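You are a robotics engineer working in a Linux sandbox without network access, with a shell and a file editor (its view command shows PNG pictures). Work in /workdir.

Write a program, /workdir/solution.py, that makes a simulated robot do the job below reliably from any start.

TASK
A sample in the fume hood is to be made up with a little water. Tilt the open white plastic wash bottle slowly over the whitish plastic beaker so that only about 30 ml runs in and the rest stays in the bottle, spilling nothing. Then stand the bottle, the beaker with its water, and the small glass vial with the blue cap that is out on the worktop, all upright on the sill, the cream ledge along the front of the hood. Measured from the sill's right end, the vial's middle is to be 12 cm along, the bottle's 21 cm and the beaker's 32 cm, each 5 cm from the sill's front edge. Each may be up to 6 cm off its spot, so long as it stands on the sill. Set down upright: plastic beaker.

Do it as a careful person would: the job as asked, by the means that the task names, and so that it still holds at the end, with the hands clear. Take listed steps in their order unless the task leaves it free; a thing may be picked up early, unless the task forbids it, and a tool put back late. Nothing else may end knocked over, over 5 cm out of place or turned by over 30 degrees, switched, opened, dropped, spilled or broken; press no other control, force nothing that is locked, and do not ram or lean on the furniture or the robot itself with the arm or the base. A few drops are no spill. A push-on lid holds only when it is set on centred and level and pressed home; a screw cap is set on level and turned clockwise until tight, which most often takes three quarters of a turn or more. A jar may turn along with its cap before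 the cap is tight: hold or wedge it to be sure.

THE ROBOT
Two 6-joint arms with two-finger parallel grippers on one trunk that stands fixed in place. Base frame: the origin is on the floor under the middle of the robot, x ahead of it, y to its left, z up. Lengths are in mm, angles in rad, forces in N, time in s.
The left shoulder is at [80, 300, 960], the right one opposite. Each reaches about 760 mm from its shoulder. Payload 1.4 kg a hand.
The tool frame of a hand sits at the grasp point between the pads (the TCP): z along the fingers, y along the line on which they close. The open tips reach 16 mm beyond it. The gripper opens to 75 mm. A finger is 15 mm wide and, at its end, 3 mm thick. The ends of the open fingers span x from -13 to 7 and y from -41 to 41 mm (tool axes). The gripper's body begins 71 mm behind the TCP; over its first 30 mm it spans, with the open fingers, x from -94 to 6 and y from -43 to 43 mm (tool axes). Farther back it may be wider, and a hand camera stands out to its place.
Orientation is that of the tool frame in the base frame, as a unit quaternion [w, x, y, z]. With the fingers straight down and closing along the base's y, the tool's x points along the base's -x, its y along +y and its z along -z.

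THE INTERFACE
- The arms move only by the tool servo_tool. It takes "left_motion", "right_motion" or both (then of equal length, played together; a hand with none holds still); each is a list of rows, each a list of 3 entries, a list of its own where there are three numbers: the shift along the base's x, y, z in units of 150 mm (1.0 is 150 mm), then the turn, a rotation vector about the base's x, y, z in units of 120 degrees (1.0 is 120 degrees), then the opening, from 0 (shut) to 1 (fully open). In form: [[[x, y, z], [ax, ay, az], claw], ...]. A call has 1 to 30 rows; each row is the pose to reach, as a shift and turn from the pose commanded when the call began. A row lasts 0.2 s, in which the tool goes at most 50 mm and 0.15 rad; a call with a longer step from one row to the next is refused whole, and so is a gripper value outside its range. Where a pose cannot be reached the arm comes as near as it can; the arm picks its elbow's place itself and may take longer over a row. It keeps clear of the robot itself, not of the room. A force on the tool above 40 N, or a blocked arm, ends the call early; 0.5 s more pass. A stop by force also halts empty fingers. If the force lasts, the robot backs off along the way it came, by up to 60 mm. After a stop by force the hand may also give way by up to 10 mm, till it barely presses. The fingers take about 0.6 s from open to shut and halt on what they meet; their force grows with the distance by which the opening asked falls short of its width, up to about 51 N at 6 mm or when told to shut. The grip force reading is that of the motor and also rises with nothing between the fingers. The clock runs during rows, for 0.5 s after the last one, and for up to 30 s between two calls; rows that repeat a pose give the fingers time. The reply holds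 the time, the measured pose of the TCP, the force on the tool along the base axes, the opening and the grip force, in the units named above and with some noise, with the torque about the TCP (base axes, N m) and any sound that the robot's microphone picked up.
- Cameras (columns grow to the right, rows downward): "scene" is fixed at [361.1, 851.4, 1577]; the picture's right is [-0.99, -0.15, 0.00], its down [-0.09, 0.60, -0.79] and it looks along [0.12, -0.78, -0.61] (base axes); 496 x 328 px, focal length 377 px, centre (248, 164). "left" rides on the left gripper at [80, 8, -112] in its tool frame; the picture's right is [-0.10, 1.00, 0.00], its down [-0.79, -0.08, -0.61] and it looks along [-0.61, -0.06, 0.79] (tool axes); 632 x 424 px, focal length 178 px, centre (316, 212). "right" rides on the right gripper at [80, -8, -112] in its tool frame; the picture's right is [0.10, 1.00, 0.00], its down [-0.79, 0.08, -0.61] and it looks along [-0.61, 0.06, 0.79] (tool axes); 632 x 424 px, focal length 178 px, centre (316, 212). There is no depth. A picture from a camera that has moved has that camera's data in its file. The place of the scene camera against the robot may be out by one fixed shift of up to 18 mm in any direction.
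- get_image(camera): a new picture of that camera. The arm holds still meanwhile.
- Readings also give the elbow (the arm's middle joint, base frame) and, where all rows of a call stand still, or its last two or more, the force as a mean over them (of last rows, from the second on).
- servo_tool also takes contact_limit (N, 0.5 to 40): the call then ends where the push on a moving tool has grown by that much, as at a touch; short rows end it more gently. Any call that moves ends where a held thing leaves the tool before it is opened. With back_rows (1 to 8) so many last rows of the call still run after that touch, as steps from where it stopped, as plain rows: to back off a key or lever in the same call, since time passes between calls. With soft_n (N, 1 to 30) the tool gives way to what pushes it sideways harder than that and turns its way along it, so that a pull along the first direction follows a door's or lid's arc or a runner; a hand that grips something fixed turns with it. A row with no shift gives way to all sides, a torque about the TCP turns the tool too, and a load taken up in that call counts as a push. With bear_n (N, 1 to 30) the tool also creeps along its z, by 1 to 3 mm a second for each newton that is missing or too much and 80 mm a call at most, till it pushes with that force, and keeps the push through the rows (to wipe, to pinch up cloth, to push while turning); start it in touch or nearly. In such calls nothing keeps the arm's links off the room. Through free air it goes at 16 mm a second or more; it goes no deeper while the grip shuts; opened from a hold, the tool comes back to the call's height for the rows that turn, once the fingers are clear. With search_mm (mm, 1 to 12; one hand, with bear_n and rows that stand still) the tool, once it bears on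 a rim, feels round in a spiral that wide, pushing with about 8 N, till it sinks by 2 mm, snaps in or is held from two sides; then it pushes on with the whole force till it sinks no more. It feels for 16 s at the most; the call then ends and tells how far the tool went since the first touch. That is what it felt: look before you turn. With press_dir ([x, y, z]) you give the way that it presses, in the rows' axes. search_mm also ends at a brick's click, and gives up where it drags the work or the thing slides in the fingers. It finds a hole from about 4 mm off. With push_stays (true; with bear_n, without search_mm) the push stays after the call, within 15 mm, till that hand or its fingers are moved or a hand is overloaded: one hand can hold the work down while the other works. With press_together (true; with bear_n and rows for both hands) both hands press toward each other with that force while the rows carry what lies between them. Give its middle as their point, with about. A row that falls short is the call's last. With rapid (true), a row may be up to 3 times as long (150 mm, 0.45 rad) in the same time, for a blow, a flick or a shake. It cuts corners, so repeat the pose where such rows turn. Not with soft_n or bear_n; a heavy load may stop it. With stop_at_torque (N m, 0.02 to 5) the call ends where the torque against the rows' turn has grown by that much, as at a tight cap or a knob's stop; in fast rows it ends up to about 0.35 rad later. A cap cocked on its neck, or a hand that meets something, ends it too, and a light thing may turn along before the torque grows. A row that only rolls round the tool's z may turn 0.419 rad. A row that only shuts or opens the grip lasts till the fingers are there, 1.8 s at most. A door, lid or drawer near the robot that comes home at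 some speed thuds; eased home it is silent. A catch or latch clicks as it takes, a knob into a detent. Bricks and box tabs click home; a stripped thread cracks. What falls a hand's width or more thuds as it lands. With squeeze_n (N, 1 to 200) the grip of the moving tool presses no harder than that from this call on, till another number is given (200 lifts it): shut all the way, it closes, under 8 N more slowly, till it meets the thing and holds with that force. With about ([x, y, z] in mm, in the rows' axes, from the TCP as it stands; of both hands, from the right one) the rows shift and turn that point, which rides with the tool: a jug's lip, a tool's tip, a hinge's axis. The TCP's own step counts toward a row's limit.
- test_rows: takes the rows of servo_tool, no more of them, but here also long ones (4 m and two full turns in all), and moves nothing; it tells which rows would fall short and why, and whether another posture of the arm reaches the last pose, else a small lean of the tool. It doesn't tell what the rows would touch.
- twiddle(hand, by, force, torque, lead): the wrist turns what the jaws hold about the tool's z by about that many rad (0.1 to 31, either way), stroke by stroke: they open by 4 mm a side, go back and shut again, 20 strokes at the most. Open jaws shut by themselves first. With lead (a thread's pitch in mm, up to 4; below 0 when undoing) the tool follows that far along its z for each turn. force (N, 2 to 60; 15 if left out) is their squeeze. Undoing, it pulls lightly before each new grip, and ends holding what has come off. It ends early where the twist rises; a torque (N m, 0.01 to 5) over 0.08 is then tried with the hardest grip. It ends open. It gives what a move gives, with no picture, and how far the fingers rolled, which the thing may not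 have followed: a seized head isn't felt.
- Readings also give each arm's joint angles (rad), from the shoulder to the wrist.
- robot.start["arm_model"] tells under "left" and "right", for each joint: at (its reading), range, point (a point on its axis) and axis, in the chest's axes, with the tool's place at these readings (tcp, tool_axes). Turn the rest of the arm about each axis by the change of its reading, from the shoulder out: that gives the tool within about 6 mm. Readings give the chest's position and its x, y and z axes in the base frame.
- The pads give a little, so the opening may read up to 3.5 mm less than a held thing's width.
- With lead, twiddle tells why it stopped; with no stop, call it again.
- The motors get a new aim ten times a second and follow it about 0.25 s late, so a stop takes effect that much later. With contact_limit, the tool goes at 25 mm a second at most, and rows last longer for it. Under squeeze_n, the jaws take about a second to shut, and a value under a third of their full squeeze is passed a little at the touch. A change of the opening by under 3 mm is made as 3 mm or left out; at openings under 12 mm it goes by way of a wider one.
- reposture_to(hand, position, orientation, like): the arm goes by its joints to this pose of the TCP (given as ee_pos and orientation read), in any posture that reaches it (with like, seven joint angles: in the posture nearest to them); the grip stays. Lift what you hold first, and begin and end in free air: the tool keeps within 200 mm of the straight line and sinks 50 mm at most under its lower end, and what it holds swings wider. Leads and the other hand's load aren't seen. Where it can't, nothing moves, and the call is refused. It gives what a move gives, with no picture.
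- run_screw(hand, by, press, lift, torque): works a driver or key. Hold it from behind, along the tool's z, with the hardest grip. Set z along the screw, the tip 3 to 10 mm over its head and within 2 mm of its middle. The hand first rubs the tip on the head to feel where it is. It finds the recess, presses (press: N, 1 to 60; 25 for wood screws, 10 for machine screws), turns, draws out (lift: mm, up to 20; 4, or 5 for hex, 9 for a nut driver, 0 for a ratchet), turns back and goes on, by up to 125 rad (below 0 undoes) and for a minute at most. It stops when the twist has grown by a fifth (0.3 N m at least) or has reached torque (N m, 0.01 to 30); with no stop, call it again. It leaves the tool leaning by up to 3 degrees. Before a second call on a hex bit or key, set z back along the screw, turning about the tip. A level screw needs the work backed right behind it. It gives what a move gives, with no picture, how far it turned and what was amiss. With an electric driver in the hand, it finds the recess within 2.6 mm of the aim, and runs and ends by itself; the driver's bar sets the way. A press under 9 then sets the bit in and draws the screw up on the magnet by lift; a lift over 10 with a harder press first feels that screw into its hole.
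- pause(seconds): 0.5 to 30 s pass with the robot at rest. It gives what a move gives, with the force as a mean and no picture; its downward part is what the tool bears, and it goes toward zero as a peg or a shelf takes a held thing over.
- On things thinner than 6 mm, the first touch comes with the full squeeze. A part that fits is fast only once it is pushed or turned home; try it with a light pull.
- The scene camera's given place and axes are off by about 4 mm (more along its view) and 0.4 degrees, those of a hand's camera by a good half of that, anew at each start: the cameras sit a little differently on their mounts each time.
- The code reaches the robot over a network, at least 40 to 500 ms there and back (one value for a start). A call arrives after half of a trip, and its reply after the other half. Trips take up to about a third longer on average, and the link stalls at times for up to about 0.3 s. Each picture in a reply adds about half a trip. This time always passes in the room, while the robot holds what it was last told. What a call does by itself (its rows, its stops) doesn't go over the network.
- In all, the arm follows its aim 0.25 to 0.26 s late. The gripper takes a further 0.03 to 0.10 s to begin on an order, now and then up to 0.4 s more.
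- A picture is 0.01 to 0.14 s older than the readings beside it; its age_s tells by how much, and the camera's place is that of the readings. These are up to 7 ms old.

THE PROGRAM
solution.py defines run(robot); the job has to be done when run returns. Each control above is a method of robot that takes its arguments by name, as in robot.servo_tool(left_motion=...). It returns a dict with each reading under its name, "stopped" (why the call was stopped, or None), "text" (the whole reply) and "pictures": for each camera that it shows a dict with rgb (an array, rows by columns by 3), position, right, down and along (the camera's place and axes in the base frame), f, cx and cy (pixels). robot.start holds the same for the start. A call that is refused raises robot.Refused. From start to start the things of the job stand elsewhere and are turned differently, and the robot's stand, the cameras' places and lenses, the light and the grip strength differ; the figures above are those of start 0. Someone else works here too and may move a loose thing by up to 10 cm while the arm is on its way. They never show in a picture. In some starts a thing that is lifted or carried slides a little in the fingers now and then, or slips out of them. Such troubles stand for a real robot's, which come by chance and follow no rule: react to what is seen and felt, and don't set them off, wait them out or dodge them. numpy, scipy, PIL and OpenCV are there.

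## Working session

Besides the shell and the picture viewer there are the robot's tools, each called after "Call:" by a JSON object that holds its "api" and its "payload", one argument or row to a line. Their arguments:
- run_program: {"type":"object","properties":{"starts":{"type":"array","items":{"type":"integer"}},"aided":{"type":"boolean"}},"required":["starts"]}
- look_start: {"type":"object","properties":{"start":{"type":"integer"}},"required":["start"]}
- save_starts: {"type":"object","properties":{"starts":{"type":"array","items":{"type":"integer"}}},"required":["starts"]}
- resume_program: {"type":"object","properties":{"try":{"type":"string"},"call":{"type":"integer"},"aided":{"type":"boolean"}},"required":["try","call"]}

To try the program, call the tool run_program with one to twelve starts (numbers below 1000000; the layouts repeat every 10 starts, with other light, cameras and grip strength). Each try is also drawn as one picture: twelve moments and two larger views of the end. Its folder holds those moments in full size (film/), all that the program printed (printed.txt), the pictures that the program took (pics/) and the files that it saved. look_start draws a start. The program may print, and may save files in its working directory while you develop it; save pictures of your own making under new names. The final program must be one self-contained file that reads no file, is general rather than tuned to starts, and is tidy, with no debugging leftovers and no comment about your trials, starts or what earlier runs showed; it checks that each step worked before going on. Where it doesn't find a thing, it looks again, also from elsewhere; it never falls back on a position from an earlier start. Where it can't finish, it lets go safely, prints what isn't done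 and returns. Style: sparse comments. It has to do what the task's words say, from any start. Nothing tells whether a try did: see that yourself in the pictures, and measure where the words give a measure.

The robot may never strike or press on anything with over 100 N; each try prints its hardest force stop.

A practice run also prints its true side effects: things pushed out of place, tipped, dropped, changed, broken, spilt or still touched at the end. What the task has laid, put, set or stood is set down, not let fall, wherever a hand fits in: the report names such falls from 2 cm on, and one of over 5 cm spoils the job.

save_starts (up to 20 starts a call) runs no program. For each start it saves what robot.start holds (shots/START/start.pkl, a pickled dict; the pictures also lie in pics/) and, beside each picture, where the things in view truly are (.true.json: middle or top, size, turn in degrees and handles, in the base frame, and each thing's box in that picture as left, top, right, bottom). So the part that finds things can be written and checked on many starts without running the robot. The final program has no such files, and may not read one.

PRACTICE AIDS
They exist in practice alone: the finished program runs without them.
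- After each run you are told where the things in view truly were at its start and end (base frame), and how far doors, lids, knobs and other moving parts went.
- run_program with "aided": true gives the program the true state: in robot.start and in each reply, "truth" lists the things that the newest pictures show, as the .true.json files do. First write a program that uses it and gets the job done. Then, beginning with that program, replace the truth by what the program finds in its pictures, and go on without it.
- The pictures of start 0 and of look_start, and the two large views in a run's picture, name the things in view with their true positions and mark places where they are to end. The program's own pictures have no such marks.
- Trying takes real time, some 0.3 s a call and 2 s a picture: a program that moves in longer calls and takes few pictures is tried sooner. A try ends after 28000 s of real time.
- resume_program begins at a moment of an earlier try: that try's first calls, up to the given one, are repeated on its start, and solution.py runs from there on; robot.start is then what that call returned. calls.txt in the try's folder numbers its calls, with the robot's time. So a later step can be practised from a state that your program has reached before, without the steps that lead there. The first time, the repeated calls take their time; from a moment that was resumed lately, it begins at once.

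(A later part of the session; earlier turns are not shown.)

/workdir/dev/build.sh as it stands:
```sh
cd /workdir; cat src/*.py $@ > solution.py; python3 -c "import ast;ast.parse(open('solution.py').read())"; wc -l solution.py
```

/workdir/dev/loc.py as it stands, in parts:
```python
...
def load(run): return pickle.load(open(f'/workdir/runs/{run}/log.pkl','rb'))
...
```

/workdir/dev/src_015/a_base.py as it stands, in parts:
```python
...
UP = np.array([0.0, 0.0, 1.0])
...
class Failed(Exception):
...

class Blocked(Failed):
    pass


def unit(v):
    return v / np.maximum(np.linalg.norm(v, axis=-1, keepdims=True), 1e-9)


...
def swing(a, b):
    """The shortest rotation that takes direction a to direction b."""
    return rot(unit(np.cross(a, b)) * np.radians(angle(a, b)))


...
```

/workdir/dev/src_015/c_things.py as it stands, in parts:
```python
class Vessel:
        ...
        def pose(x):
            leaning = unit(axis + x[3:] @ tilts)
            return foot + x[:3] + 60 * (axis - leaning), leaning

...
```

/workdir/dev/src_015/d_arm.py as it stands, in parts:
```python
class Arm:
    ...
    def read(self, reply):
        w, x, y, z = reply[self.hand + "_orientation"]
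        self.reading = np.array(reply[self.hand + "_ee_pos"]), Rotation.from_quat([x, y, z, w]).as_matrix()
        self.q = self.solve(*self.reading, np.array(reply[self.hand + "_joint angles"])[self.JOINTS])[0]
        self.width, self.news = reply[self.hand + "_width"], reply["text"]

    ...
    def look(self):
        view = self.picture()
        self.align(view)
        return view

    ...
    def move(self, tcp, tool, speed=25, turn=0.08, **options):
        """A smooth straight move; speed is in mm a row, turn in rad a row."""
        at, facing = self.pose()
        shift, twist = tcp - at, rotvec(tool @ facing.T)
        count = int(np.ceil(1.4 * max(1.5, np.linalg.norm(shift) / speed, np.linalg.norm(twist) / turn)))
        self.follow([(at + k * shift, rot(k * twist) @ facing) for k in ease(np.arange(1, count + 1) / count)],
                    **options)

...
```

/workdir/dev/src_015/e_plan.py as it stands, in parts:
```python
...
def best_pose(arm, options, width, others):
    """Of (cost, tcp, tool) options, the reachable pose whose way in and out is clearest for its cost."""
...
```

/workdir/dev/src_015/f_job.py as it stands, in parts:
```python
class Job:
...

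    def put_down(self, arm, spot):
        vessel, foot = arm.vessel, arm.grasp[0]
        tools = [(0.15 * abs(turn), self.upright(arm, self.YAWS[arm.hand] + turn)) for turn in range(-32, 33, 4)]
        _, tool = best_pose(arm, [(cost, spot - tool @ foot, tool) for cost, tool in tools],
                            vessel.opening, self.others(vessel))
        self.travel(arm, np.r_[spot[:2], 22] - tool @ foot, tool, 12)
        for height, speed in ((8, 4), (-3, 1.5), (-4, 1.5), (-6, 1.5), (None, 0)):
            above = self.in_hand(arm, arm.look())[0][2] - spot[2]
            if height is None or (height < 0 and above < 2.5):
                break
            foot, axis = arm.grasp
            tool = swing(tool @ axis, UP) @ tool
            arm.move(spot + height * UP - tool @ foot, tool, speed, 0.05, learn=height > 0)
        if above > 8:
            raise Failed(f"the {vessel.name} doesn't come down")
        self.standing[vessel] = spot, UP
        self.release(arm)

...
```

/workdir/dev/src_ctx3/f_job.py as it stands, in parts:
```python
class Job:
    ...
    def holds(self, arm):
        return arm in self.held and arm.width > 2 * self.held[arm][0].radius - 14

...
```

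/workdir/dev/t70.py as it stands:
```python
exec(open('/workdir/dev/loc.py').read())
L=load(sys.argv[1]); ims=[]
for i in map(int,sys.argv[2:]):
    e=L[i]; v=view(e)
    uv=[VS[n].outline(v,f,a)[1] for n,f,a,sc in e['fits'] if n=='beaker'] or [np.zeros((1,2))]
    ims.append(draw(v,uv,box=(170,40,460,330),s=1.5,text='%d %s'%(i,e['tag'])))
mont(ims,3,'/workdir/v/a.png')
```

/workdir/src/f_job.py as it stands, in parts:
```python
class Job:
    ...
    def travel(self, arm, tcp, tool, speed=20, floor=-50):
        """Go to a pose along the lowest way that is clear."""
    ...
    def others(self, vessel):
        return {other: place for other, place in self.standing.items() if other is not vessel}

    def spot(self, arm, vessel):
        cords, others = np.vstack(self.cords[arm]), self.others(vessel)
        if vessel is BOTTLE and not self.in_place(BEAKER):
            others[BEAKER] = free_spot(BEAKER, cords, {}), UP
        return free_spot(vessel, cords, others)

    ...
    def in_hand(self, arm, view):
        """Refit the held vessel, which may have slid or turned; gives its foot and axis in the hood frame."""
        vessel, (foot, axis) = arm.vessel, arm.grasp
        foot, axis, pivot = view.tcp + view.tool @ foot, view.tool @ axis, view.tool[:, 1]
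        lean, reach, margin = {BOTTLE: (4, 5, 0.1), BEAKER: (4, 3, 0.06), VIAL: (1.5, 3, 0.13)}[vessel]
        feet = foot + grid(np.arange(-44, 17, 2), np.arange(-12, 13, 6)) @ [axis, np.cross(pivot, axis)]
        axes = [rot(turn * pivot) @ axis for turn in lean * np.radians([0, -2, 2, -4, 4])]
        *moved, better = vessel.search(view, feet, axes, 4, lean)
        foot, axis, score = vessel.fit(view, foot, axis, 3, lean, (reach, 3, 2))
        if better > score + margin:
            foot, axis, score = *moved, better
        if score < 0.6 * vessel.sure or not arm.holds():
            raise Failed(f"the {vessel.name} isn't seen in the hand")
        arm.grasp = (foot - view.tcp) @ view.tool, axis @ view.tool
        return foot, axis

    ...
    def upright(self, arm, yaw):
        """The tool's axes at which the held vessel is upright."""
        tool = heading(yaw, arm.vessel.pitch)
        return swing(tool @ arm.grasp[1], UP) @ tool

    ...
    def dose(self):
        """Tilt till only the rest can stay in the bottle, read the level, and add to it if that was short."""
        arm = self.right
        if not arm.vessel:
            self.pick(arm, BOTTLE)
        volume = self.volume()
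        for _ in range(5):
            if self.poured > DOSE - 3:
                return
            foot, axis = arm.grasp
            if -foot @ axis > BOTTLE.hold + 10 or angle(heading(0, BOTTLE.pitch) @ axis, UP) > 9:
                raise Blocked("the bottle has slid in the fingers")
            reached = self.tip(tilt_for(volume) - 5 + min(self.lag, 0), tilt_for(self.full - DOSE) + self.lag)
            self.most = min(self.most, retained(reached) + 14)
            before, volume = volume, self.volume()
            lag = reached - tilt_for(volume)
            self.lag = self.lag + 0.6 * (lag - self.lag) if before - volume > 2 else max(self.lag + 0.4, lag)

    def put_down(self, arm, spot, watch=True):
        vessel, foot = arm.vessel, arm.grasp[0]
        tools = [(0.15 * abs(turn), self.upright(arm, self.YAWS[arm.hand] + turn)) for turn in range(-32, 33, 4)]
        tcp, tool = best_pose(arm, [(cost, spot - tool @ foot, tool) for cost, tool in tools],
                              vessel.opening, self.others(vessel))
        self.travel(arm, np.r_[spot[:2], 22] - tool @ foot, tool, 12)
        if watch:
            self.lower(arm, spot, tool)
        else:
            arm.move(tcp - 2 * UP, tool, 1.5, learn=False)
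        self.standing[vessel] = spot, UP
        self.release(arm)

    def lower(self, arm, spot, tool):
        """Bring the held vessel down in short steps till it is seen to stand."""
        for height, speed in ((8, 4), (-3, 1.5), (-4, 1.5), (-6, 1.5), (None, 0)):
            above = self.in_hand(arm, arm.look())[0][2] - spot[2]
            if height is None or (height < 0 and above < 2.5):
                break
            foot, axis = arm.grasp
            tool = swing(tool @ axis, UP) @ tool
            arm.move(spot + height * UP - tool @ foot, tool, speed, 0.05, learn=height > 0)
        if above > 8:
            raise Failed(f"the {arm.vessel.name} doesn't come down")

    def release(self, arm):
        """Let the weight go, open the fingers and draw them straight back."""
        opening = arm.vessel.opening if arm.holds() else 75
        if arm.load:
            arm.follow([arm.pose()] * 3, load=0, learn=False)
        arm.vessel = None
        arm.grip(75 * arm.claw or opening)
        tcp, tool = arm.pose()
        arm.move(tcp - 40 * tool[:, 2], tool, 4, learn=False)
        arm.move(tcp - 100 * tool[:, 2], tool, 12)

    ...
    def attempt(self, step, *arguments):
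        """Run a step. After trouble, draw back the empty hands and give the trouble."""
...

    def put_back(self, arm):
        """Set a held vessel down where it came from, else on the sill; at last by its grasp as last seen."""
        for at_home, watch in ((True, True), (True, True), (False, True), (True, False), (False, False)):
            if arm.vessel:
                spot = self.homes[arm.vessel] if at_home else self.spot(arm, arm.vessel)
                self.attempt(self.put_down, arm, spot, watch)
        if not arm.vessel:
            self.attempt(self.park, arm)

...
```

Call:
{"api": "resume_program", "payload": {
  "try": "015_start2906",
  "call": 94
}}

```text
start 2906: the program ran to its end; ended at 228 s after 12 calls; force stops 0; side effects: none; picture: runs/017_start2906/film.png
truly, at the start (base frame, mm): wash bottle middle [548.0, -154.0, 960.0], turned -90.0 degrees; plastic beaker middle [537.0, 36.0, 946.0], turned -90.0 degrees; hood sill top [464.0, 150.0, 918.0], turned -90.0 degrees; sample vial middle [620.0, -140.0, 936.0], turned -90.0 degrees; pink sill note middle [448.0, 371.0, 917.0], turned -90.0 degrees; steel cannula middle [456.0, 425.0, 923.0], turned -83.0 degrees; nitrogen knob middle [365.0, -328.0, 1177.0], turned to 0.0 degrees (shut 0.0, open 180.0); water feed hose middle [585.0, 186.0, 997.0]; blue retort stand middle [628.0, 215.0, 1166.0], turned -90.0 degrees; foil collar middle [645.0, 397.0, 1045.0], turned -90.0 degrees; small joint clip middle [639.0, 432.0, 1064.0], turned -90.0 degrees; heating mantle middle [645.0, 397.0, 976.0], turned -90.0 degrees; rubber vacuum hose middle [571.0, 501.0, 1183.0]; side clamp jaw middle [674.0, 298.0, 1072.0], slid to -0.0 (shut -5.0, open 9.0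); temperature probe middle [649.0, 442.0, 1099.0], turned -90.0 degrees; side clamp middle [677.0, 224.0, 1072.0], slid to -0.0 (shut -143.0, open 352.0)
truly, at the end (base frame, mm): wash bottle middle [461.0, -53.0, 981.0], turned -91.0 degrees; plastic beaker middle [468.0, 34.0, 965.0], turned -134.0 degrees; hood sill top [464.0, 150.0, 918.0], turned -90.0 degrees; sample vial middle [620.0, -140.0, 936.0], turned -90.0 degrees; nitrogen knob middle [365.0, -328.0, 1177.0], turned to 0.0 degrees (shut 0.0, open 180.0); pink sill note middle [448.0, 371.0, 917.0], turned -90.0 degrees; steel cannula middle [456.0, 425.0, 923.0], turned -83.0 degrees; blue cap middle [620.0, -140.0, 969.0], turned -90.0 degrees; water feed hose middle [585.0, 186.0, 997.0]; mantle plug middle [389.0, -343.0, 944.0], turned -90.0 degrees; desiccator tube middle [502.0, -213.0, 848.0]; mantle cord middle [467.0, -18.0, 850.0]; red marker middle [597.0, -45.0, 903.0], turned -92.0 degrees; blue retort stand middle [628.0, 215.0, 1166.0], turned -90.0 degrees; spout cap middle [681.0, -154.0, 910.0], turned 31.0 degrees; white stirring rod middle [648.0, -59.0, 900.0], turned -93.0 degrees
truly, parts that move: nitrogen knob turns from 0 (shut) to 180 (open) degrees: 0 at the start, 0 to 0 on the way, 0 at the end; side clamp jaw slides from -5 (shut) to 9 (open) mm: -0 at the start, -0 to -0 on the way, -0 at the end; side clamp slides from -143 (shut) to 352 (open) mm: -0 at the start, -0 to -0 on the way, -0 at the end; desiccator stopcock turns from 0 (shut) to 90 (open) degrees: 0 at the start, 0 to 0 on the way, 0 at the end; side clamp screw turns from 0 (shut) to 180 (open) degrees: 0 at the start, 0 to 0 on the way, 0 at the end; mantle socket switch turns from -8 (shut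) to 8 (open) degrees: -2.5 at the start, -2.5 to 0.1 on the way, 0.1 at the end
after bring None (array([ 61.3, 291.7,  -0.9]), array([0., 0., 1.]))
```

```bash
cd /workdir && grep "hand beaker" runs/017_start2906/trace.txt | cut -c1-150; python3 dev/mkresume.py blind && sh dev/build.sh dev/hook_resume.py
```

```text
[2 206s]     hand beaker [ 59.1 286.8   6.8] tilt 2.3 score 0.69 tool [26.8 -0.5 21.7] pitch 34.9 roll -1.2
[4 209s]     hand beaker [ 59.7 290.2  12. ] tilt 0.6 score 0.68 tool [26.6 -0.6 22.1] pitch 34.9 roll -1.2
[6 214s]     hand beaker [ 59.6 289.2   0.1] tilt 0.6 score 0.67 tool [27.1 -0.5 21.8] pitch 35.0 roll -1.0
1082 solution.py
```

Call:
{"api": "resume_program", "payload": {
  "try": "015_start2906",
  "call": 94
}}

```text
start 2906: the program ran to its end; ended at 363 s after 80 calls; force stops 0; side effects: none; picture: runs/018_start2906/film.png
truly, at the start (base frame, mm): wash bottle middle [548.0, -154.0, 960.0], turned -90.0 degrees; plastic beaker middle [537.0, 36.0, 946.0], turned -90.0 degrees; hood sill top [464.0, 150.0, 918.0], turned -90.0 degrees; sample vial middle [620.0, -140.0, 936.0], turned -90.0 degrees; pink sill note middle [448.0, 371.0, 917.0], turned -90.0 degrees; steel cannula middle [456.0, 425.0, 923.0], turned -83.0 degrees; nitrogen knob middle [365.0, -328.0, 1177.0], turned to 0.0 degrees (shut 0.0, open 180.0); water feed hose middle [585.0, 186.0, 997.0]; blue retort stand middle [628.0, 215.0, 1166.0], turned -90.0 degrees; foil collar middle [645.0, 397.0, 1045.0], turned -90.0 degrees; small joint clip middle [639.0, 432.0, 1064.0], turned -90.0 degrees; heating mantle middle [645.0, 397.0, 976.0], turned -90.0 degrees; rubber vacuum hose middle [571.0, 501.0, 1183.0]; side clamp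 jaw middle [674.0, 298.0, 1072.0], slid to -0.0 (shut -5.0, open 9.0); temperature probe middle [649.0, 442.0, 1099.0], turned -90.0 degrees; side clamp middle [677.0, 224.0, 1072.0], slid to -0.0 (shut -143.0, open 352.0)
truly, at the end (base frame, mm): wash bottle middle [461.0, -53.0, 981.0], turned -91.0 degrees; plastic beaker middle [469.0, 27.0, 965.0], turned -115.0 degrees; hood sill top [464.0, 150.0, 918.0], turned -90.0 degrees; sample vial middle [620.0, -140.0, 936.0], turned -90.0 degrees; nitrogen knob middle [365.0, -328.0, 1177.0], turned to 0.0 degrees (shut 0.0, open 180.0); mantle socket switch middle [391.0, -310.0, 959.0], turned to -4.9 degrees (shut -8.0, open 8.0); pink sill note middle [448.0, 371.0, 917.0], turned -90.0 degrees; steel cannula middle [456.0, 425.0, 923.0], turned -83.0 degrees; blue cap middle [620.0, -140.0, 969.0], turned -90.0 degrees; mantle plug middle [389.0, -343.0, 944.0], turned -90.0 degrees; desiccator tube middle [502.0, -213.0, 848.0]; water feed hose middle [608.0, 164.0, 999.0]; mantle cord middle [467.0, -18.0, 850.0]; red marker middle [597.0, -45.0, 903.0], turned -92.0 degrees; blue retort stand middle [628.0, 215.0, 1166.0], turned -90.0 degrees; spout cap middle [681.0, -154.0, 910.0], turned 31.0 degrees
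truly, parts that move: nitrogen knob turns from 0 (shut) to 180 (open) degrees: 0 at the start, 0 to 0 on the way, 0 at the end; side clamp jaw slides from -5 (shut) to 9 (open) mm: -0 at the start, -0 to -0 on the way, -0 at the end; side clamp slides from -143 (shut) to 352 (open) mm: -0 at the start, -0 to -0 on the way, -0 at the end; mantle socket switch turns from -8 (shut) to 8 (open) degrees: -2.5 at the start, -7.9 to 8.1 on the way, -4.9 at the end; side clamp screw turns from 0 (shut) to 180 (open) degrees: 0 at the start, 0 to 0 on the way, 0 at the end; stirrer knob turns from 0 (shut) to 240 (open) degrees: 120 at the start, 120 to 120 on the way, 120 at the end; mantle plus key slides from 0 (shut) to 2 (open) mm: -0 at the start, -0 to -0 on the way, -0 at the end; mantle minus key slides from 0 (shut) to 2 (open) mm: -0 at the start, -0 to -0 on the way, -0 at the end
stand: injected
stand: injected
stand: injected
stand: injected
stand: injected
put_down: injected
put_down: injected
put_down: injected
after bring None (array([134.9, 287.9, -20.5]), array([0., 0., 1.]))
stand: the beaker isn't where it was
after 2nd None (array([ 59.9, 287.2,  -0.5]), array([0., 0., 1.]))
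```

```bash
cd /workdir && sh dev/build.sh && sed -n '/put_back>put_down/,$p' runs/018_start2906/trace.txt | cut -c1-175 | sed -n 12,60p
```

```text
1003 solution.py
[35 265s] move left put_back>put_down 36 to [134.7 289.2  46.3] miss [ 6.2 -7.2 29.9] [-2.  -3.7 -0.3] bias [ 1 18 -5  1 12  1] w 63.5
[36 267s] move left put_down>release 3 to [140.9 281.9  76.2] miss [ 1.7 -0.3 -0.5] [-0.4 -0.9 -0. ] bias [ 1 18 -5  1 12  1] w 63.5
[37 268s] grip left 74.5 0.2
[38 272s] move left put_down>release 14 to [106.9 304.2  68.6] miss [ 0.9  2.4 -5. ] [0.7 0.8 0.1] bias [ 1 18 -5  1 12  1] w 74.5
[39 275s] move left put_down>release 8 to [ 62.3 328.4 100.7] miss [ 0.7 -0.8 -1.9] [ 0.4  0.3 -0.2] bias [ 1 13  0 -3 12  4] w 74.5
[40 279s] move left put_back>park 13 to [-60. 490. 150.] miss [1.  2.7 3.4] [ 0.  -0.1  0.6] bias [ 5 12  8 -9 11  4] w 74.5
[41 279s] look 8 left pick>survey n 4 tcp [-57.3 492.  154.1] jump [ 1.6 -0.7  0.7] [-0.2 -0.2 -0.1]
[41 279s]     all wash bottle [ 58.4 200.3   0.1] tilt 0.4 score 0.68 tool [-139.3 -188.3  223.5] pitch 49.9 roll -0.3
[41 279s]     all vial [ 50. 120.   0.] tilt 0.0 score 0.00 tool [-160.8 -260.8  252.5] pitch 49.6 roll -0.0
[41 279s]     all beaker [160.5 285.6 -13.7] tilt 11.6 score 0.70 tool [-143.9  -67.3  268. ] pitch 60.0 roll -5.4
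[41 279s]     all vial [ 50. 120.   0.] tilt 0.0 score 0.00 tool [-160.8 -260.8  252.5] pitch 49.6 roll -0.0
[42 285s] move left pick 15 to [ 97.1 358.9  88.5] miss [-1.5 -0.3 -1.9] [-0.   0.4 -0.1] bias [  5  12   5 -10  12   3] w 74.5
[43 285s] look 9 left pick n 3 tcp [ 95.  359.8  87. ] jump [-0.5  1.2  0.4] [ 0.  -0.   0.1]
[43 285s]     near beaker [159.  278.6 -16.7] tilt 8.4 score 0.81 tool [ -5.6  -2.1 111.1] pitch 29.0 roll 1.0
[44 288s] move left pick 7 to [118.3 321.6  72.8] miss [-2.9  0.7 -1.9] [ 0.3  0.5 -0.1] bias [  4  15   0 -15  12   4] w 74.5
[45 288s] look 10 left pick n 2 tcp [115.8 322.3  71.2] jump [0.4 0.  0.2] [0.  0.  0.1]
[45 288s]     near beaker [158.6 276.9 -15. ] tilt 9.2 score 0.81 tool [-3.1  1.6 63.4] pitch 35.1 roll 0.7
[46 291s] move left pick 5 to [126.9 309.1  64.1] miss [-1.8  0.7  1.6] [0.3 0.3 0.1] bias [  4  19   2 -20   9   4] w 74.3
[47 291s] look 11 left pick n 2 tcp [125.4 309.8  65.8] jump [0.3 0.  0.1] [0.  0.  0.1]
[47 291s]     near beaker [161.9 272.7 -11.9] tilt 12.0 score 0.68 tool [-2.4  0.9 47.2] pitch 38.0 roll -0.9
[48 296s] move left pick 16 to [149.1 276.9  45.7] miss [-2.5 -3.   5. ] [-0.8  0.1 -0.8] bias [  4  19   2 -20   9   4] w 74.3
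[49 296s] look 12 left pick n 2 tcp [147.  274.   51.1] jump [0.4 0.1 0.3] [-0.  -0.1 -0. ]
[49 296s]     near beaker [162.1 271.5   1.8] tilt 9.9 score 0.34 tool [-9.1  3.9  1.4] pitch 31.8 roll -0.6
[51 300s] grip left 74.3 0.1
[52 304s] move left release 14 to [127.2 303.2  69.5] miss [ 1.8 -0.9 -5.4] [ 0.1  0.  -0.1] bias [  4  19   2 -20   9   4] w 74.5
[53 306s] move left release 8 to [ 97.3 347.3  97.1] miss [ 1.7 -0.9 -3.4] [-0.1  0.1  0.1] bias [  3  13   1 -13   8   1] w 74.5
[54 308s] TROUBLE the beaker isn't where it was
[55 312s] move left survey>park 13 to [-60. 490. 150.] miss [1.7 1.3 3.8] [-0.1 -0.6 -0.3] bias [  8  12   8 -15  13   8] w 74.5
[56 312s] look 13 left pick>survey n 4 tcp [-57.8 490.8 153.5] jump [ 0.5 -0.5 -0.2] [-0.2  0.  -0.1]
[56 312s]     all wash bottle [ 59.9 199.1   0.8] tilt 0.2 score 0.65 tool [-143.  -183.3  226. ] pitch 49.6 roll -0.1
[56 312s]     all vial [213.3 139.9 -17.9] tilt 0.2 score 0.17 tool [-248.1 -151.   351.3] pitch 49.5 roll -0.1
[56 312s]     all beaker [155.1 275.  -16.5] tilt 2.8 score 0.82 tool [-150.7  -70.7  276.8] pitch 50.2 roll -2.5
[56 312s]     all vial [213.3 139.9 -17.9] tilt 0.2 score 0.17 tool [-248.1 -151.   351.3] pitch 49.5 roll -0.1
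[57 318s] move left pick 17 to [ 83.8 320.2  96.3] miss [-1.9 -1.7 -0.1] [-0.  -0.2  0.1] bias [  4  16   2 -11   8   5] w 74.5
[58 318s] look 14 left pick n 4 tcp [ 81.2 319.2  94.6] jump [-0.7  0.7 -1.6] [0.2 0.2 0. ]
[58 318s]     near beaker [155.4 265.3 -15.5] tilt 4.0 score 0.78 tool [ -9.  -5. 108.] pitch 30.1 roll 0.7
[59 322s] move left pick 7 to [113.1 291.5  79.9] miss [-1.1 -0.4 -0.2] [-0.1 -0.4  0.2] bias [ 2 20 -6 -3  4  4] w 74.5
[60 322s] look 15 left pick n 3 tcp [112.  291.6  79.4] jump [-0.1  0.5 -0.3] [0.1 0.1 0. ]
[60 322s]     near beaker [151.3 268.5 -17.1] tilt 3.9 score 0.70 tool [ 4.8 -1.2 60.4] pitch 33.9 roll -1.1
[61 325s] move left pick 4 to [119.4 285.   66.7] miss [ 0.8 -1.  -0. ] [-0.2 -0.1 -0.3] bias [ 2 18 -4  0  8  5] w 74.5
[62 325s] look 16 left pick n 3 tcp [120.1 284.1  66.7] jump [-0.1  0.1  0.1] [ 0.  0. -0.]
[62 325s]     near beaker [153.2 266.  -17.3] tilt 3.9 score 0.64 tool [ 1.6  0.5 43.5] pitch 37.7 roll 0.8
[63 330s] move left pick 15 to [148.  266.3  41.6] miss [-0.7  0.8 -1.1] [0.4 0.2 0.1] bias [ 2 18 -4  0  8  5] w 74.5
[64 330s] look 17 left pick n 1 tcp [147.3 267.3  40.4] jump [-0.   0.2 -0.1] [ 0.1  0.  -0. ]
[64 330s]     near beaker [154.4 264.3 -19. ] tilt 1.8 score 0.71 tool [-3.2 -0.2  7.2] pitch 34.5 roll 1.6
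[65 333s] grip left 62.1 13.6
[66 335s] move left pick 5 to [148.7 266.4  44.9] miss [-0.8  0.4 -2. ] [ 0.2  0.4 -0.1] bias [ 2 18 -4  0  8  5] w 62.1
[67 337s] move left pick 7 to [148.7 266.4  82.9] miss [-0.2 -0.2 -7.5] [0.3 0.8 0.3] bias [ 2 11 -4 -2  5  5] w 62.1
[68 337s] look 18 left pick n 1 tcp [148.6 266.5  75.4] jump [0.1 0.2 0. ] [0. 0. 0.]
```

View /workdir/runs/018_start2906/film.png

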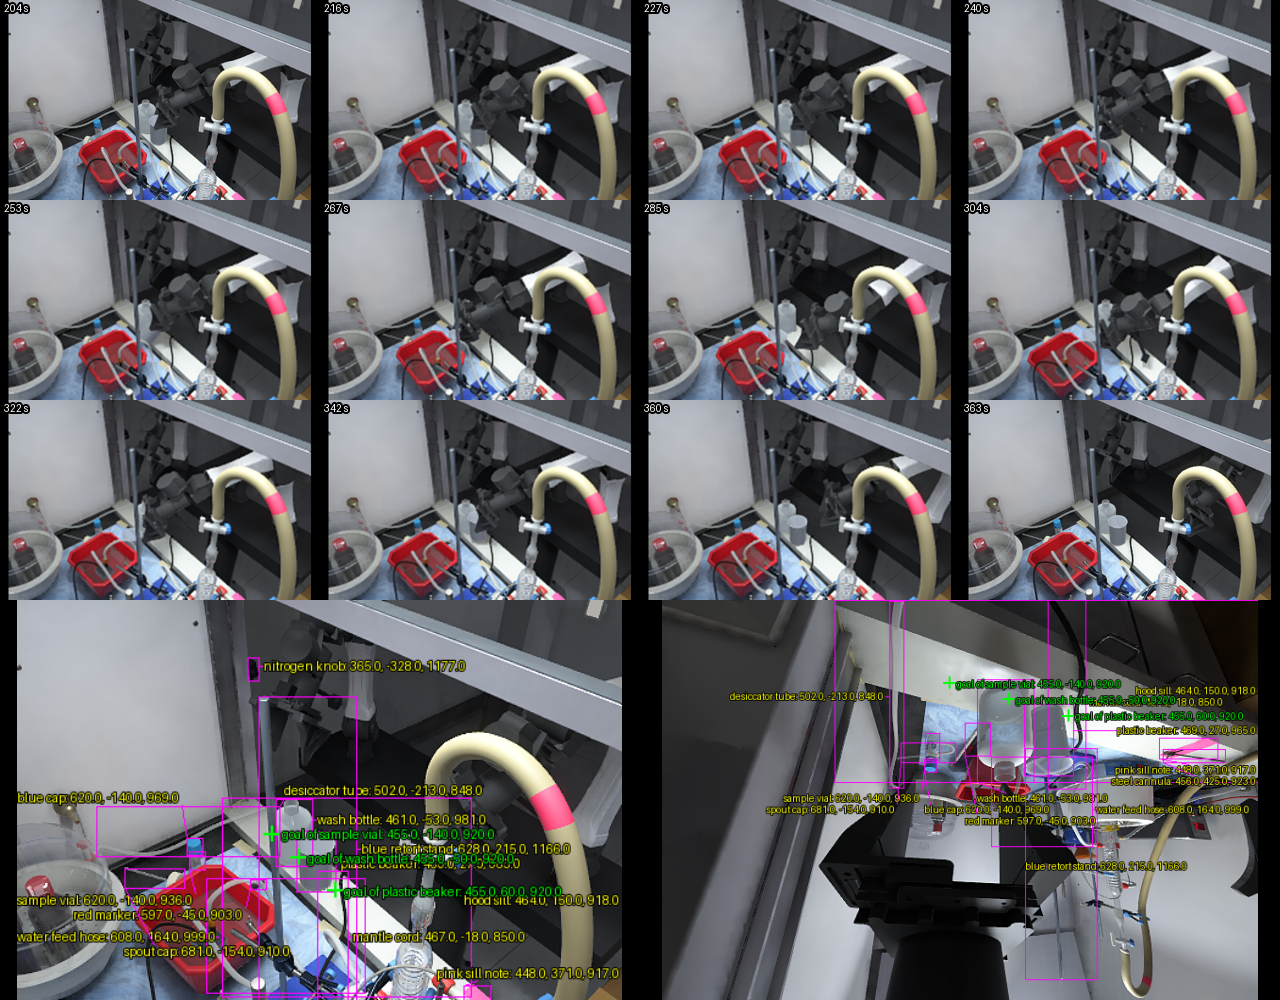

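```bash
cd /workdir && python3 - <<'E'
s=open('src/f_job.py').read()
old=s[s.index('    def put_down('):s.index('    def release(')]
new='''    def put_down(self, arm, spot, watch=True):
        vessel, foot = arm.vessel, arm.grasp[0]
        tools = [(0.15 * abs(turn), self.upright(arm, self.YAWS[arm.hand] + turn)) for turn in range(-32, 33, 4)]
        _, tool = best_pose(arm, [(cost, spot - tool @ foot, tool) for cost, tool in tools],
                            vessel.opening, self.others(vessel))
        self.travel(arm, np.r_[spot[:2], 22] - tool @ foot, tool, 12)
        (self.lower_by_sight if watch else self.lower_by_feel)(arm, spot, tool)
        self.standing[vessel] = spot, UP
        self.release(arm)

    def lower_by_sight(self, arm, spot, tool):
        for height, speed in ((8, 4), (-3, 1.5), (-4, 1.5), (-6, 1.5), (None, 0)):
            above = self.in_hand(arm, arm.look())[0][2] - spot[2]
            if height is None or (height < 0 and above < 2.5):
                break
            foot, axis = arm.grasp
            tool = swing(tool @ axis, UP) @ tool
            arm.move(spot + height * UP - tool @ foot, tool, speed, 0.05, learn=height > 0)
        if above > 8:
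            raise Failed(f"the {arm.vessel.name} doesn't come down")

    def lower_by_feel(self, arm, spot, tool):
        """Go down in short steps till the hand is held up."""
        for height in np.arange(18 - spot[2], -8, -4):
            tcp = spot + height * UP - tool @ arm.grasp[0]
            arm.move(tcp, tool, 2, learn=False)
            if arm.pose()[0][2] > tcp[2] + 7:
                break

'''
s=s.replace(old,new)
s=s.replace("else on the sill; at last by its grasp as last seen.","else on the sill; by feel if it can't be seen.")
open('src/f_job.py','w').write(s)
E
sh dev/build.sh dev/hook_resume.py
```

```text
1086 solution.py
```

Call:
{"api": "resume_program", "payload": {
  "try": "015_start2906",
  "call": 94
}}

```text
start 2906: the program ran to its end; ended at 420 s after 106 calls; force stops 0; side effects: none; picture: runs/019_start2906/film.png
truly, at the start (base frame, mm): wash bottle middle [548.0, -154.0, 960.0], turned -90.0 degrees; plastic beaker middle [537.0, 36.0, 946.0], turned -90.0 degrees; hood sill top [464.0, 150.0, 918.0], turned -90.0 degrees; sample vial middle [620.0, -140.0, 936.0], turned -90.0 degrees; pink sill note middle [448.0, 371.0, 917.0], turned -90.0 degrees; steel cannula middle [456.0, 425.0, 923.0], turned -83.0 degrees; nitrogen knob middle [365.0, -328.0, 1177.0], turned to 0.0 degrees (shut 0.0, open 180.0); water feed hose middle [585.0, 186.0, 997.0]; blue retort stand middle [628.0, 215.0, 1166.0], turned -90.0 degrees; foil collar middle [645.0, 397.0, 1045.0], turned -90.0 degrees; small joint clip middle [639.0, 432.0, 1064.0], turned -90.0 degrees; heating mantle middle [645.0, 397.0, 976.0], turned -90.0 degrees; rubber vacuum hose middle [571.0, 501.0, 1183.0]; side clamp jaw middle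 [674.0, 298.0, 1072.0], slid to -0.0 (shut -5.0, open 9.0); temperature probe middle [649.0, 442.0, 1099.0], turned -90.0 degrees; side clamp middle [677.0, 224.0, 1072.0], slid to -0.0 (shut -143.0, open 352.0)
truly, at the end (base frame, mm): wash bottle middle [461.0, -53.0, 981.0], turned -91.0 degrees; plastic beaker middle [561.0, 13.0, 945.0], turned -107.0 degrees; hood sill top [464.0, 150.0, 918.0], turned -90.0 degrees; sample vial middle [620.0, -140.0, 936.0], turned -90.0 degrees; nitrogen knob middle [365.0, -328.0, 1177.0], turned to 0.0 degrees (shut 0.0, open 180.0); mantle socket switch middle [391.0, -310.0, 959.0], turned to 0.9 degrees (shut -8.0, open 8.0); pink sill note middle [448.0, 371.0, 917.0], turned -90.0 degrees; steel cannula middle [456.0, 425.0, 923.0], turned -83.0 degrees; blue cap middle [620.0, -140.0, 969.0], turned -90.0 degrees; mantle plug middle [389.0, -343.0, 944.0], turned -90.0 degrees; water feed hose middle [605.0, 165.0, 999.0]; desiccator tube middle [502.0, -213.0, 848.0]; mantle cord middle [467.0, -18.0, 850.0]; red marker middle [597.0, -45.0, 903.0], turned -92.0 degrees; blue retort stand middle [628.0, 215.0, 1166.0], turned -90.0 degrees; spout cap middle [681.0, -154.0, 910.0], turned 31.0 degrees
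truly, parts that move: nitrogen knob turns from 0 (shut) to 180 (open) degrees: 0 at the start, 0 to 0 on the way, 0 at the end; side clamp jaw slides from -5 (shut) to 9 (open) mm: -0 at the start, -0 to -0 on the way, -0 at the end; side clamp slides from -143 (shut) to 352 (open) mm: -0 at the start, -0 to -0 on the way, -0 at the end; mantle socket switch turns from -8 (shut) to 8 (open) degrees: -2.5 at the start, -11 to 10 on the way, 0.9 at the end; side clamp screw turns from 0 (shut) to 180 (open) degrees: 0 at the start, 0 to 0 on the way, 0 at the end; mantle plus key slides from 0 (shut) to 2 (open) mm: -0 at the start, -0 to -0 on the way, -0 at the end; mantle minus key slides from 0 (shut) to 2 (open) mm: -0 at the start, -0 to -0 on the way, -0 at the end; mantle heat key slides from 0 (shut) to 2 (open) mm: -0 at the start, -0 to -0 on the way, -0 at the end
stand: injected
stand: injected
stand: injected
stand: injected
stand: injected
put_down: injected
put_down: injected
put_down: injected
after bring None (array([134.9, 287.9, -20.5]), array([0., 0., 1.]))
stand: the beaker isn't where it was
stand: the beaker isn't where it was
stand: the beaker isn't where it was
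stand: the beaker isn't where it was
stand: the beaker isn't where it was
after 2nd None (array([151.4, 272.7, -17.5]), array([ 0. , -0.1,  1. ]))
```

```bash
cd /workdir && sh dev/build.sh && sed -n '/^\[3[0-9] /,$p' runs/019_start2906/trace.txt | grep -v " all \(vial\|wash\)" | cut -c1-165 | sed -n 1,62p
```

```text
1007 solution.py
[30 249s] look 7 left put_down>lower_by_sight n 3 tcp [ 75.6 297.6  92.9] jump [1.7 0.1 1.3] [-0.1 -0.4  0.1]
[32 253s] TROUBLE injected
[33 256s] move left put_back>put_down 10 to [134.7 289.2  90.8] miss [-9.1 -5.4 -5. ] [-0.2  1.7 -1.2] bias [ 1 18 -7 -5  7  6] w 63.0
[34 259s] move left put_down>lower_by_feel 8 to [134.7 289.2  86.8] miss [-3.4 -1.3 -3.9] [-0.   0.8 -0.1] bias [ 1 18 -7 -5  7  6] w 62.8
[35 260s] move left put_down>lower_by_feel 3 to [134.7 289.2  82.8] miss [-3.  -1.2 -1.3] [-0.1  0.7 -0.1] bias [ 1 18 -7 -5  7  6] w 62.8
[36 262s] move left put_down>lower_by_feel 3 to [134.7 289.2  78.8] miss [-1.7 -2.2  2.5] [-0.4  0.   0.1] bias [ 1 18 -7 -5  7  6] w 62.8
[37 264s] move left put_down>lower_by_feel 5 to [134.7 289.2  74.8] miss [ 0.2 -2.9  6.2] [-0.7 -0.6 -0.1] bias [ 1 18 -7 -5  7  6] w 62.8
[38 267s] move left put_down>lower_by_feel 8 to [134.7 289.2  70.8] miss [ 1.6 -3.5  9.9] [-1.2 -1.2 -0.2] bias [ 1 18 -7 -5  7  6] w 62.8
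[39 269s] move left put_down>release 3 to [136.3 285.6  80.7] miss [-0.   0.  -0.3] [-0.  -0.2 -0. ] bias [ 1 18 -7 -5  7  6] w 62.8
[40 270s] grip left 74.8 0.1
[41 274s] move left put_down>release 14 to [106.2 302.5  95.5] miss [ 3.   2.5 -2.9] [0.2 0.1 0.2] bias [ 1 18 -7 -5  7  6] w 74.8
[42 277s] move left put_down>release 8 to [ 61.9 327.1 127.6] miss [ 1.4 -1.  -0.7] [ 0.  -0.3  0.3] bias [-1 15 -8  0  7  4] w 74.8
[43 281s] move left put_back>park 13 to [-60. 490. 150.] miss [1.6 1.  5.3] [-0.3 -0.4  0.5] bias [ 2 14  0 -5  7  1] w 74.8
[44 281s] look 8 left pick>survey n 4 tcp [-56.9 490.4 156. ] jump [ 1.5 -0.6  0.7] [-0.2 -0.1 -0.1]
[44 281s]     all beaker [159.8 293.2 -11.4] tilt 16.4 score 0.71 tool [-134.6  -62.2  263.3] pitch 63.7 roll -8.3
[45 286s] move left pick 15 to [ 88.  365.9  85.6] miss [-0.7  0.2 -0.6] [ 0.   0.4 -0.1] bias [  3  13   2 -10  10   1] w 74.8
[46 286s] look 9 left pick n 4 tcp [ 86.6 367.2  85. ] jump [-0.7  1.1  0. ] [0.  0.1 0.1]
[46 286s]     near beaker [157.8 286.7 -15.5] tilt 12.7 score 0.81 tool [ -4.1  -3.3 111.7] pitch 28.6 roll 1.2
[47 290s] move left pick 7 to [110.4 328.8  71. ] miss [-1.2  0.7 -1.1] [-0.1  0.3 -0.2] bias [  4  14  -1 -10  13   1] w 74.8
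[48 290s] look 10 left pick n 2 tcp [109.2 329.5  70.1] jump [0.1 0.1 0.3] [-0.  -0.   0.1]
[48 290s]     near beaker [159.3 284.7 -12.9] tilt 14.5 score 0.75 tool [-2.4  1.3 63.6] pitch 34.9 roll 0.0
[49 292s] move left pick 5 to [120.4 316.2  63.3] miss [-1.8  1.3  0.6] [0.4 0.3 0.1] bias [  4  18  -1 -18  11   3] w 74.8
[50 292s] look 11 left pick n 2 tcp [118.6 317.5  64.2] jump [0.1 0.1 0.3] [ 0. -0.  0.]
[50 292s]     near beaker [161.7 280.7  -9.5] tilt 17.1 score 0.67 tool [-3.3  0.6 47. ] pitch 38.2 roll -0.8
[51 298s] move left pick 16 to [143.7 284.4  46.8] miss [-2.4 -2.2  4.7] [-0.5  0.3 -0.4] bias [  4  18  -1 -18  11   3] w 74.8
[52 298s] look 12 left pick n 2 tcp [141.6 282.4  52. ] jump [0.3 0.2 0.5] [ 0.  -0.1 -0. ]
[52 298s]     near beaker [151.3 292.2  -5.2] tilt 14.4 score 0.35 tool [ 5.9  0.7 -9.3] pitch 33.3 roll 0.5
[54 301s] grip left 74.8 0.2
[55 306s] move left release 15 to [120.  311.1  69. ] miss [ 2.2 -1.7 -3.4] [ 0.1 -0.   0.2] bias [  4  18  -1 -18  11   3] w 74.8
[56 308s] move left release 8 to [ 87.5 354.6  94.6] miss [ 1.7 -1.3 -1.5] [-0.1 -0.1  0.1] bias [  3  13   0 -12  10   0] w 74.8
[57 310s] TROUBLE the beaker isn't where it was
[58 314s] move left survey>park 13 to [-60. 490. 150.] miss [2.7 1.6 5.3] [ 0.2 -0.9  0.2] bias [  5  13   8 -13   7   3] w 74.8
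[59 314s] look 13 left pick>survey n 4 tcp [-57.1 491.2 155. ] jump [ 0.3 -0.5 -0.4] [-0.1  0.  -0.2]
[59 314s]     all beaker [144.2 287.  -14.6] tilt 2.9 score 0.81 tool [-140.   -70.3  266.5] pitch 48.4 roll -2.2
[60 320s] move left pick 16 to [ 69.7 320.4 100.2] miss [-1.1 -1.8  0.6] [ 0.2 -0.4 -0.2] bias [  1  15   5 -10   3   5] w 74.8
[61 320s] look 14 left pick n 3 tcp [ 68.  319.3  99.2] jump [-0.5  0.8 -1.6] [ 0.2  0.3 -0. ]
[61 320s]     near beaker [140.8 278.3 -16.1] tilt 2.7 score 0.63 tool [ -1.3  -7.7 101.6] pitch 34.3 roll 0.6
[62 323s] move left pick 6 to [ 92.  299.2  78.8] miss [-1.3 -0.3 -0.7] [0.  0.  0.2] bias [-1 16  2 -9  0  3] w 74.8
[63 323s] look 15 left pick n 4 tcp [ 90.8 299.2  77.6] jump [ 0.   0.2 -0.4] [ 0.  0. -0.]
[63 323s]     near beaker [140.3 277.3 -16.5] tilt 2.9 score 0.62 tool [-1.2 -0.8 65.3] pitch 34.4 roll -0.1
[64 326s] move left pick 5 to [106.  290.9  66.9] miss [-0.1 -0.3  0.3] [-0.3 -0.1 -0.3] bias [ 0 17 -1 -5  4  4] w 74.8
[65 326s] look 16 left pick n 4 tcp [105.4 290.3  67. ] jump [-0.5 -0.3 -0.3] [ 0.   0.1 -0.1]
[65 326s]     near beaker [146.8 276.  -17.5] tilt 4.0 score 0.56 tool [-0.8  3.1 48.4] pitch 37.3 roll -0.3
[67 330s] grip left 74.8 0.0
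[68 334s] move left release 14 to [ 76.1 305.   89.7] miss [-0.3  0.  -3.7] [0.2 0.1 0. ] bias [ 0 17 -1 -5  4  4] w 74.8
[69 336s] move left release 8 to [ 31.8 327.1 123.6] miss [ 0.9 -1.3 -1.4] [ 0.1 -0.  -0.1] bias [-1 14  0 -2  3  4] w 74.8
[70 338s] TROUBLE the beaker isn't where it was
[71 342s] move left survey>park 12 to [-60. 490. 150.] miss [1.5 0.5 3.2] [-0.2 -0.2  0.1] bias [ 1 11  8 -6  6  4] w 74.8
[72 342s] look 17 left pick>survey n 4 tcp [-57.3 490.2 153.8] jump [ 1.3 -0.3  0.6] [-0.1 -0.2 -0. ]
[72 342s]     all beaker [139.8 288.8 -15.3] tilt 2.8 score 0.79 tool [-137.1  -69.   263.2] pitch 48.2 roll -2.6
[73 347s] move left pick 15 to [ 69.2 327.1 100.5] miss [-1.6  0.5 -1. ] [0.3 0.3 0.2] bias [  0  12   6 -10   2   3] w 74.8
[74 347s] look 18 left pick n 4 tcp [ 67.4 328.1  98.8] jump [-0.1  0.5 -0.7] [0.1 0.1 0.1]
[74 347s]     near beaker [140.  279.  -16.5] tilt 2.6 score 0.62 tool [ -5.6  -8.6 105.2] pitch 34.9 roll 0.2
[75 350s] move left pick 6 to [ 93.6 303.2  78.8] miss [-1.2  1.7 -0.8] [-0.   0.1 -0.3] bias [ 2 16  0 -8  7  6] w 74.8
[76 350s] look 19 left pick n 4 tcp [ 92.2 305.1  77.8] jump [-0.2  0.1 -0.1] [0. 0. 0.]
[76 350s]     near beaker [134.7 280.  -13.4] tilt 1.9 score 0.55 tool [-1.4 -1.8 59.4] pitch 35.3 roll 0.5
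[78 354s] grip left 74.8 0.0
[79 358s] move left release 14 to [ 64.2 321.4 101.1] miss [ 0.4 -0.1 -2.2] [-0.1  0.2  0.2] bias [ 2 16  0 -8  7  6] w 74.8
[80 361s] move left release 8 to [ 22.1 346.3 135.8] miss [ 0.1 -0.  -1.2] [-0.   0.2 -0.1] bias [ 3 14  1 -9  8  5] w 74.8
[81 362s] TROUBLE the beaker isn't where it was
[82 366s] move left survey>park 10 to [-60. 490. 150.] miss [1.7 0.  4.1] [-0.3 -0.5  0.3] bias [  4  14   8 -10   9   3] w 74.8
[83 366s] look 20 left pick>survey n 4 tcp [-57.5 489.8 154.3] jump [ 0.8 -0.2  0.2] [-0.1 -0.2 -0. ]
```

```bash
cd /workdir && python3 dev/t70.py 019_start2906 7 9 12 15 16 19; grep "near beaker" runs/019_start2906/trace.txt | cut -c1-120 | tail -8
```

```text
[65 326s]     near beaker [146.8 276.  -17.5] tilt 4.0 score 0.56 tool [-0.8  3.1 48.4] pitch 37.3 roll -0.3
[74 347s]     near beaker [140.  279.  -16.5] tilt 2.6 score 0.62 tool [ -5.6  -8.6 105.2] pitch 34.9 roll 0.2
[76 350s]     near beaker [134.7 280.  -13.4] tilt 1.9 score 0.55 tool [-1.4 -1.8 59.4] pitch 35.3 roll 0.5
[85 373s]     near beaker [140.2 279.2 -16.9] tilt 2.6 score 0.61 tool [ -2.4  -6.2 100.3] pitch 34.4 roll 0.1
[87 376s]     near beaker [135.2 280.  -14.1] tilt 2.1 score 0.54 tool [-2.1 -1.  58.7] pitch 35.7 roll 0.6
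[96 398s]     near beaker [149.5 275.2 -16.2] tilt 5.4 score 0.72 tool [-11.6  -4.8 111.3] pitch 30.3 roll 0.4
[98 401s]     near beaker [151.4 272.7 -17.5] tilt 3.4 score 0.74 tool [-0.3 -1.3 66.6] pitch 33.8 roll 0.4
[100 404s]     near beaker [156.1 271.2 -17.7] tilt 3.0 score 0.55 tool [-2.1  2.4 46.7] pitch 37.6 roll -0.7
```

View /workdir/v/a.png

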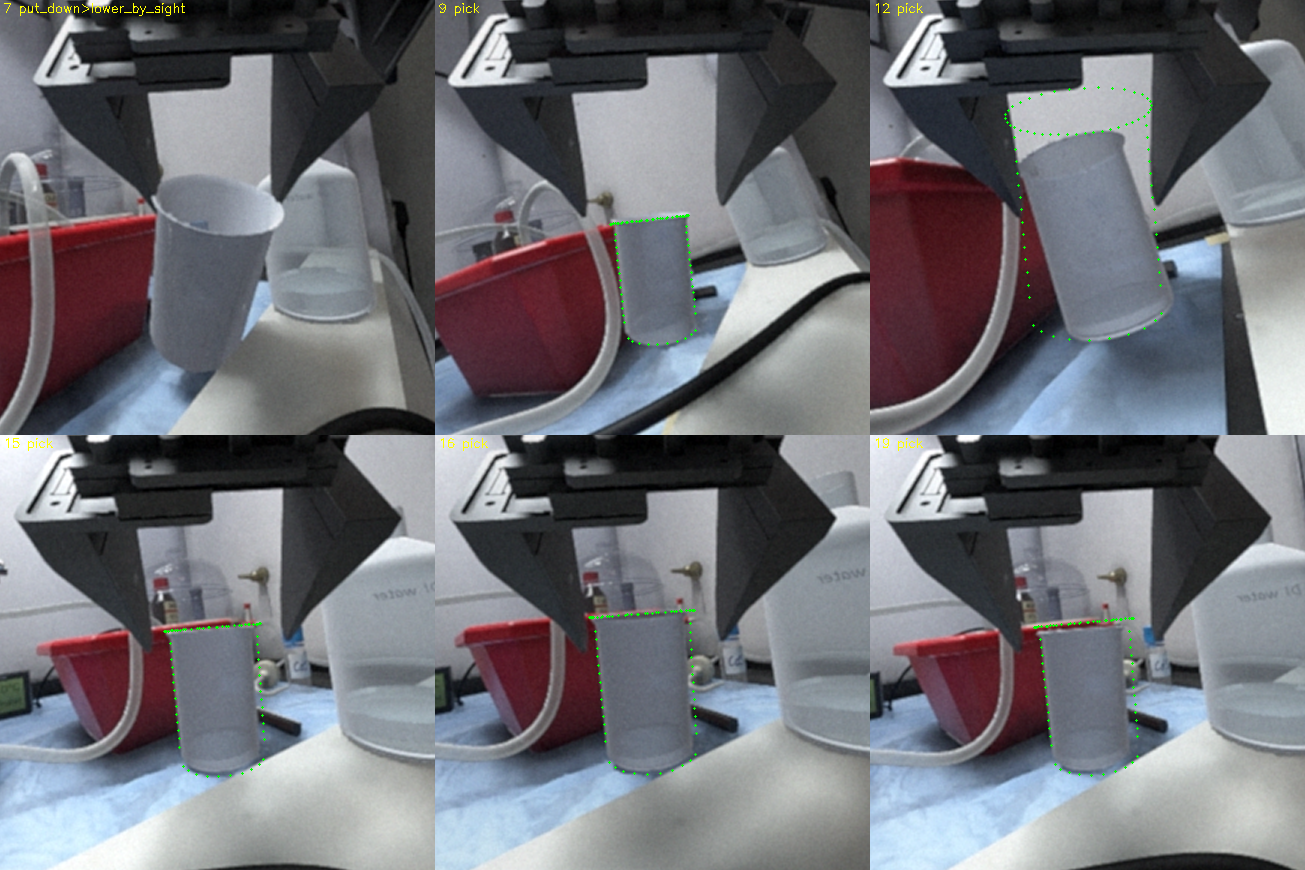

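```bash
cd /workdir && python3 - <<'E'
s=open('src/f_job.py').read()
old=s[s.index('    def put_down('):s.index('    def lower_by_sight(')]
new='''    def put_down(self, arm, spot):
        vessel, foot = arm.vessel, arm.grasp[0]
        tools = [(0.15 * abs(turn), self.upright(arm, self.YAWS[arm.hand] + turn)) for turn in range(-32, 33, 4)]
        _, tool = best_pose(arm, [(cost, spot - tool @ foot, tool) for cost, tool in tools],
                            vessel.opening, self.others(vessel))
        self.travel(arm, np.r_[spot[:2], 22] - tool @ foot, tool, 12)
        try:
            self.lower_by_sight(arm, spot, tool)
        except Unseen as trouble:
            print(f"put_down: {trouble}, so it goes down by feel")
            self.lower_by_feel(arm, spot)
        self.standing[vessel] = spot, UP
        self.release(arm)

'''
s=s.replace(old,new)
old=s[s.index('    def lower_by_feel('):s.index('    def release(')]
new='''    def lower_by_feel(self, arm, spot):
        """Go down in short steps till the hand is held up."""
        tcp, tool = arm.pose()
        for drop in np.arange(4, (tcp + tool @ arm.grasp[0] - spot)[2] + 8, 4):
            arm.move(tcp - drop * UP, tool, 2, learn=False)
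            if arm.pose()[0][2] > tcp[2] - drop + 7:
                break

'''
s=s.replace(old,new)
old=s[s.index('    def put_back('):s.index('        if not arm.vessel:\n            self.attempt(self.park, arm)')]
new='''    def put_back(self, arm):
        """Set a held vessel down where it came from, or else on the sill."""
        for at_home in (True, True, False, False):
            if arm.vessel:
                self.attempt(self.put_down, arm, self.homes[arm.vessel] if at_home else self.spot(arm, arm.vessel))
'''
s=s.replace(old,new)
s=s.replace('''        if score < 0.6 * vessel.sure or not arm.holds():
            raise Failed(f"the {vessel.name} isn't seen in the hand")
''','''        if not arm.holds():
            raise Failed(f"the {vessel.name} has left the hand")
        if score < 0.6 * vessel.sure:
            raise Unseen(f"the {vessel.name} isn't seen in the hand")
''')
open('src/f_job.py','w').write(s)
s=open('src/a_base.py').read()
s=s.replace('''class Blocked(Failed):
    pass
''','''class Blocked(Failed):
    pass


class Unseen(Failed):
    pass
''')
open('src/a_base.py','w').write(s)
E
sh dev/build.sh
cat > dev/t82.py <<'E'
exec(open('/workdir/dev/loc.py').read())
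# cache: beaker pick sequences (survey picture + approach pictures)
seqs=[]
for run in sorted(sum((glob.glob('/workdir/runs/%s_*'%k) for k in ('012','013','014','015','016','018','019')),[])):
    name=run.split('/')[-1]; L=load(name); cur=None
    for i,e in enumerate(L):
        b=[f for f in e['fits'] if f[0]=='beaker']
        keep={k:e[k] for k in ('pic','p','R','w','pose','tag','fits')}
        if e['cam']=='left' and e['tag']=='pick>survey' and b: cur=[name,[(i,keep)]]; seqs.append(cur)
        elif cur and e['cam']=='left' and e['tag']=='pick' and b: cur[1].append((i,keep))
        else: cur=None
seqs=[s for s in seqs if len(s[1])>1]
pickle.dump(seqs,open('/workdir/v/seqs.pkl','wb')); print(len(seqs),sum(len(s[1]) for s in seqs))
E
python3 dev/t82.py
```

```text
1016 solution.py
51 314
```

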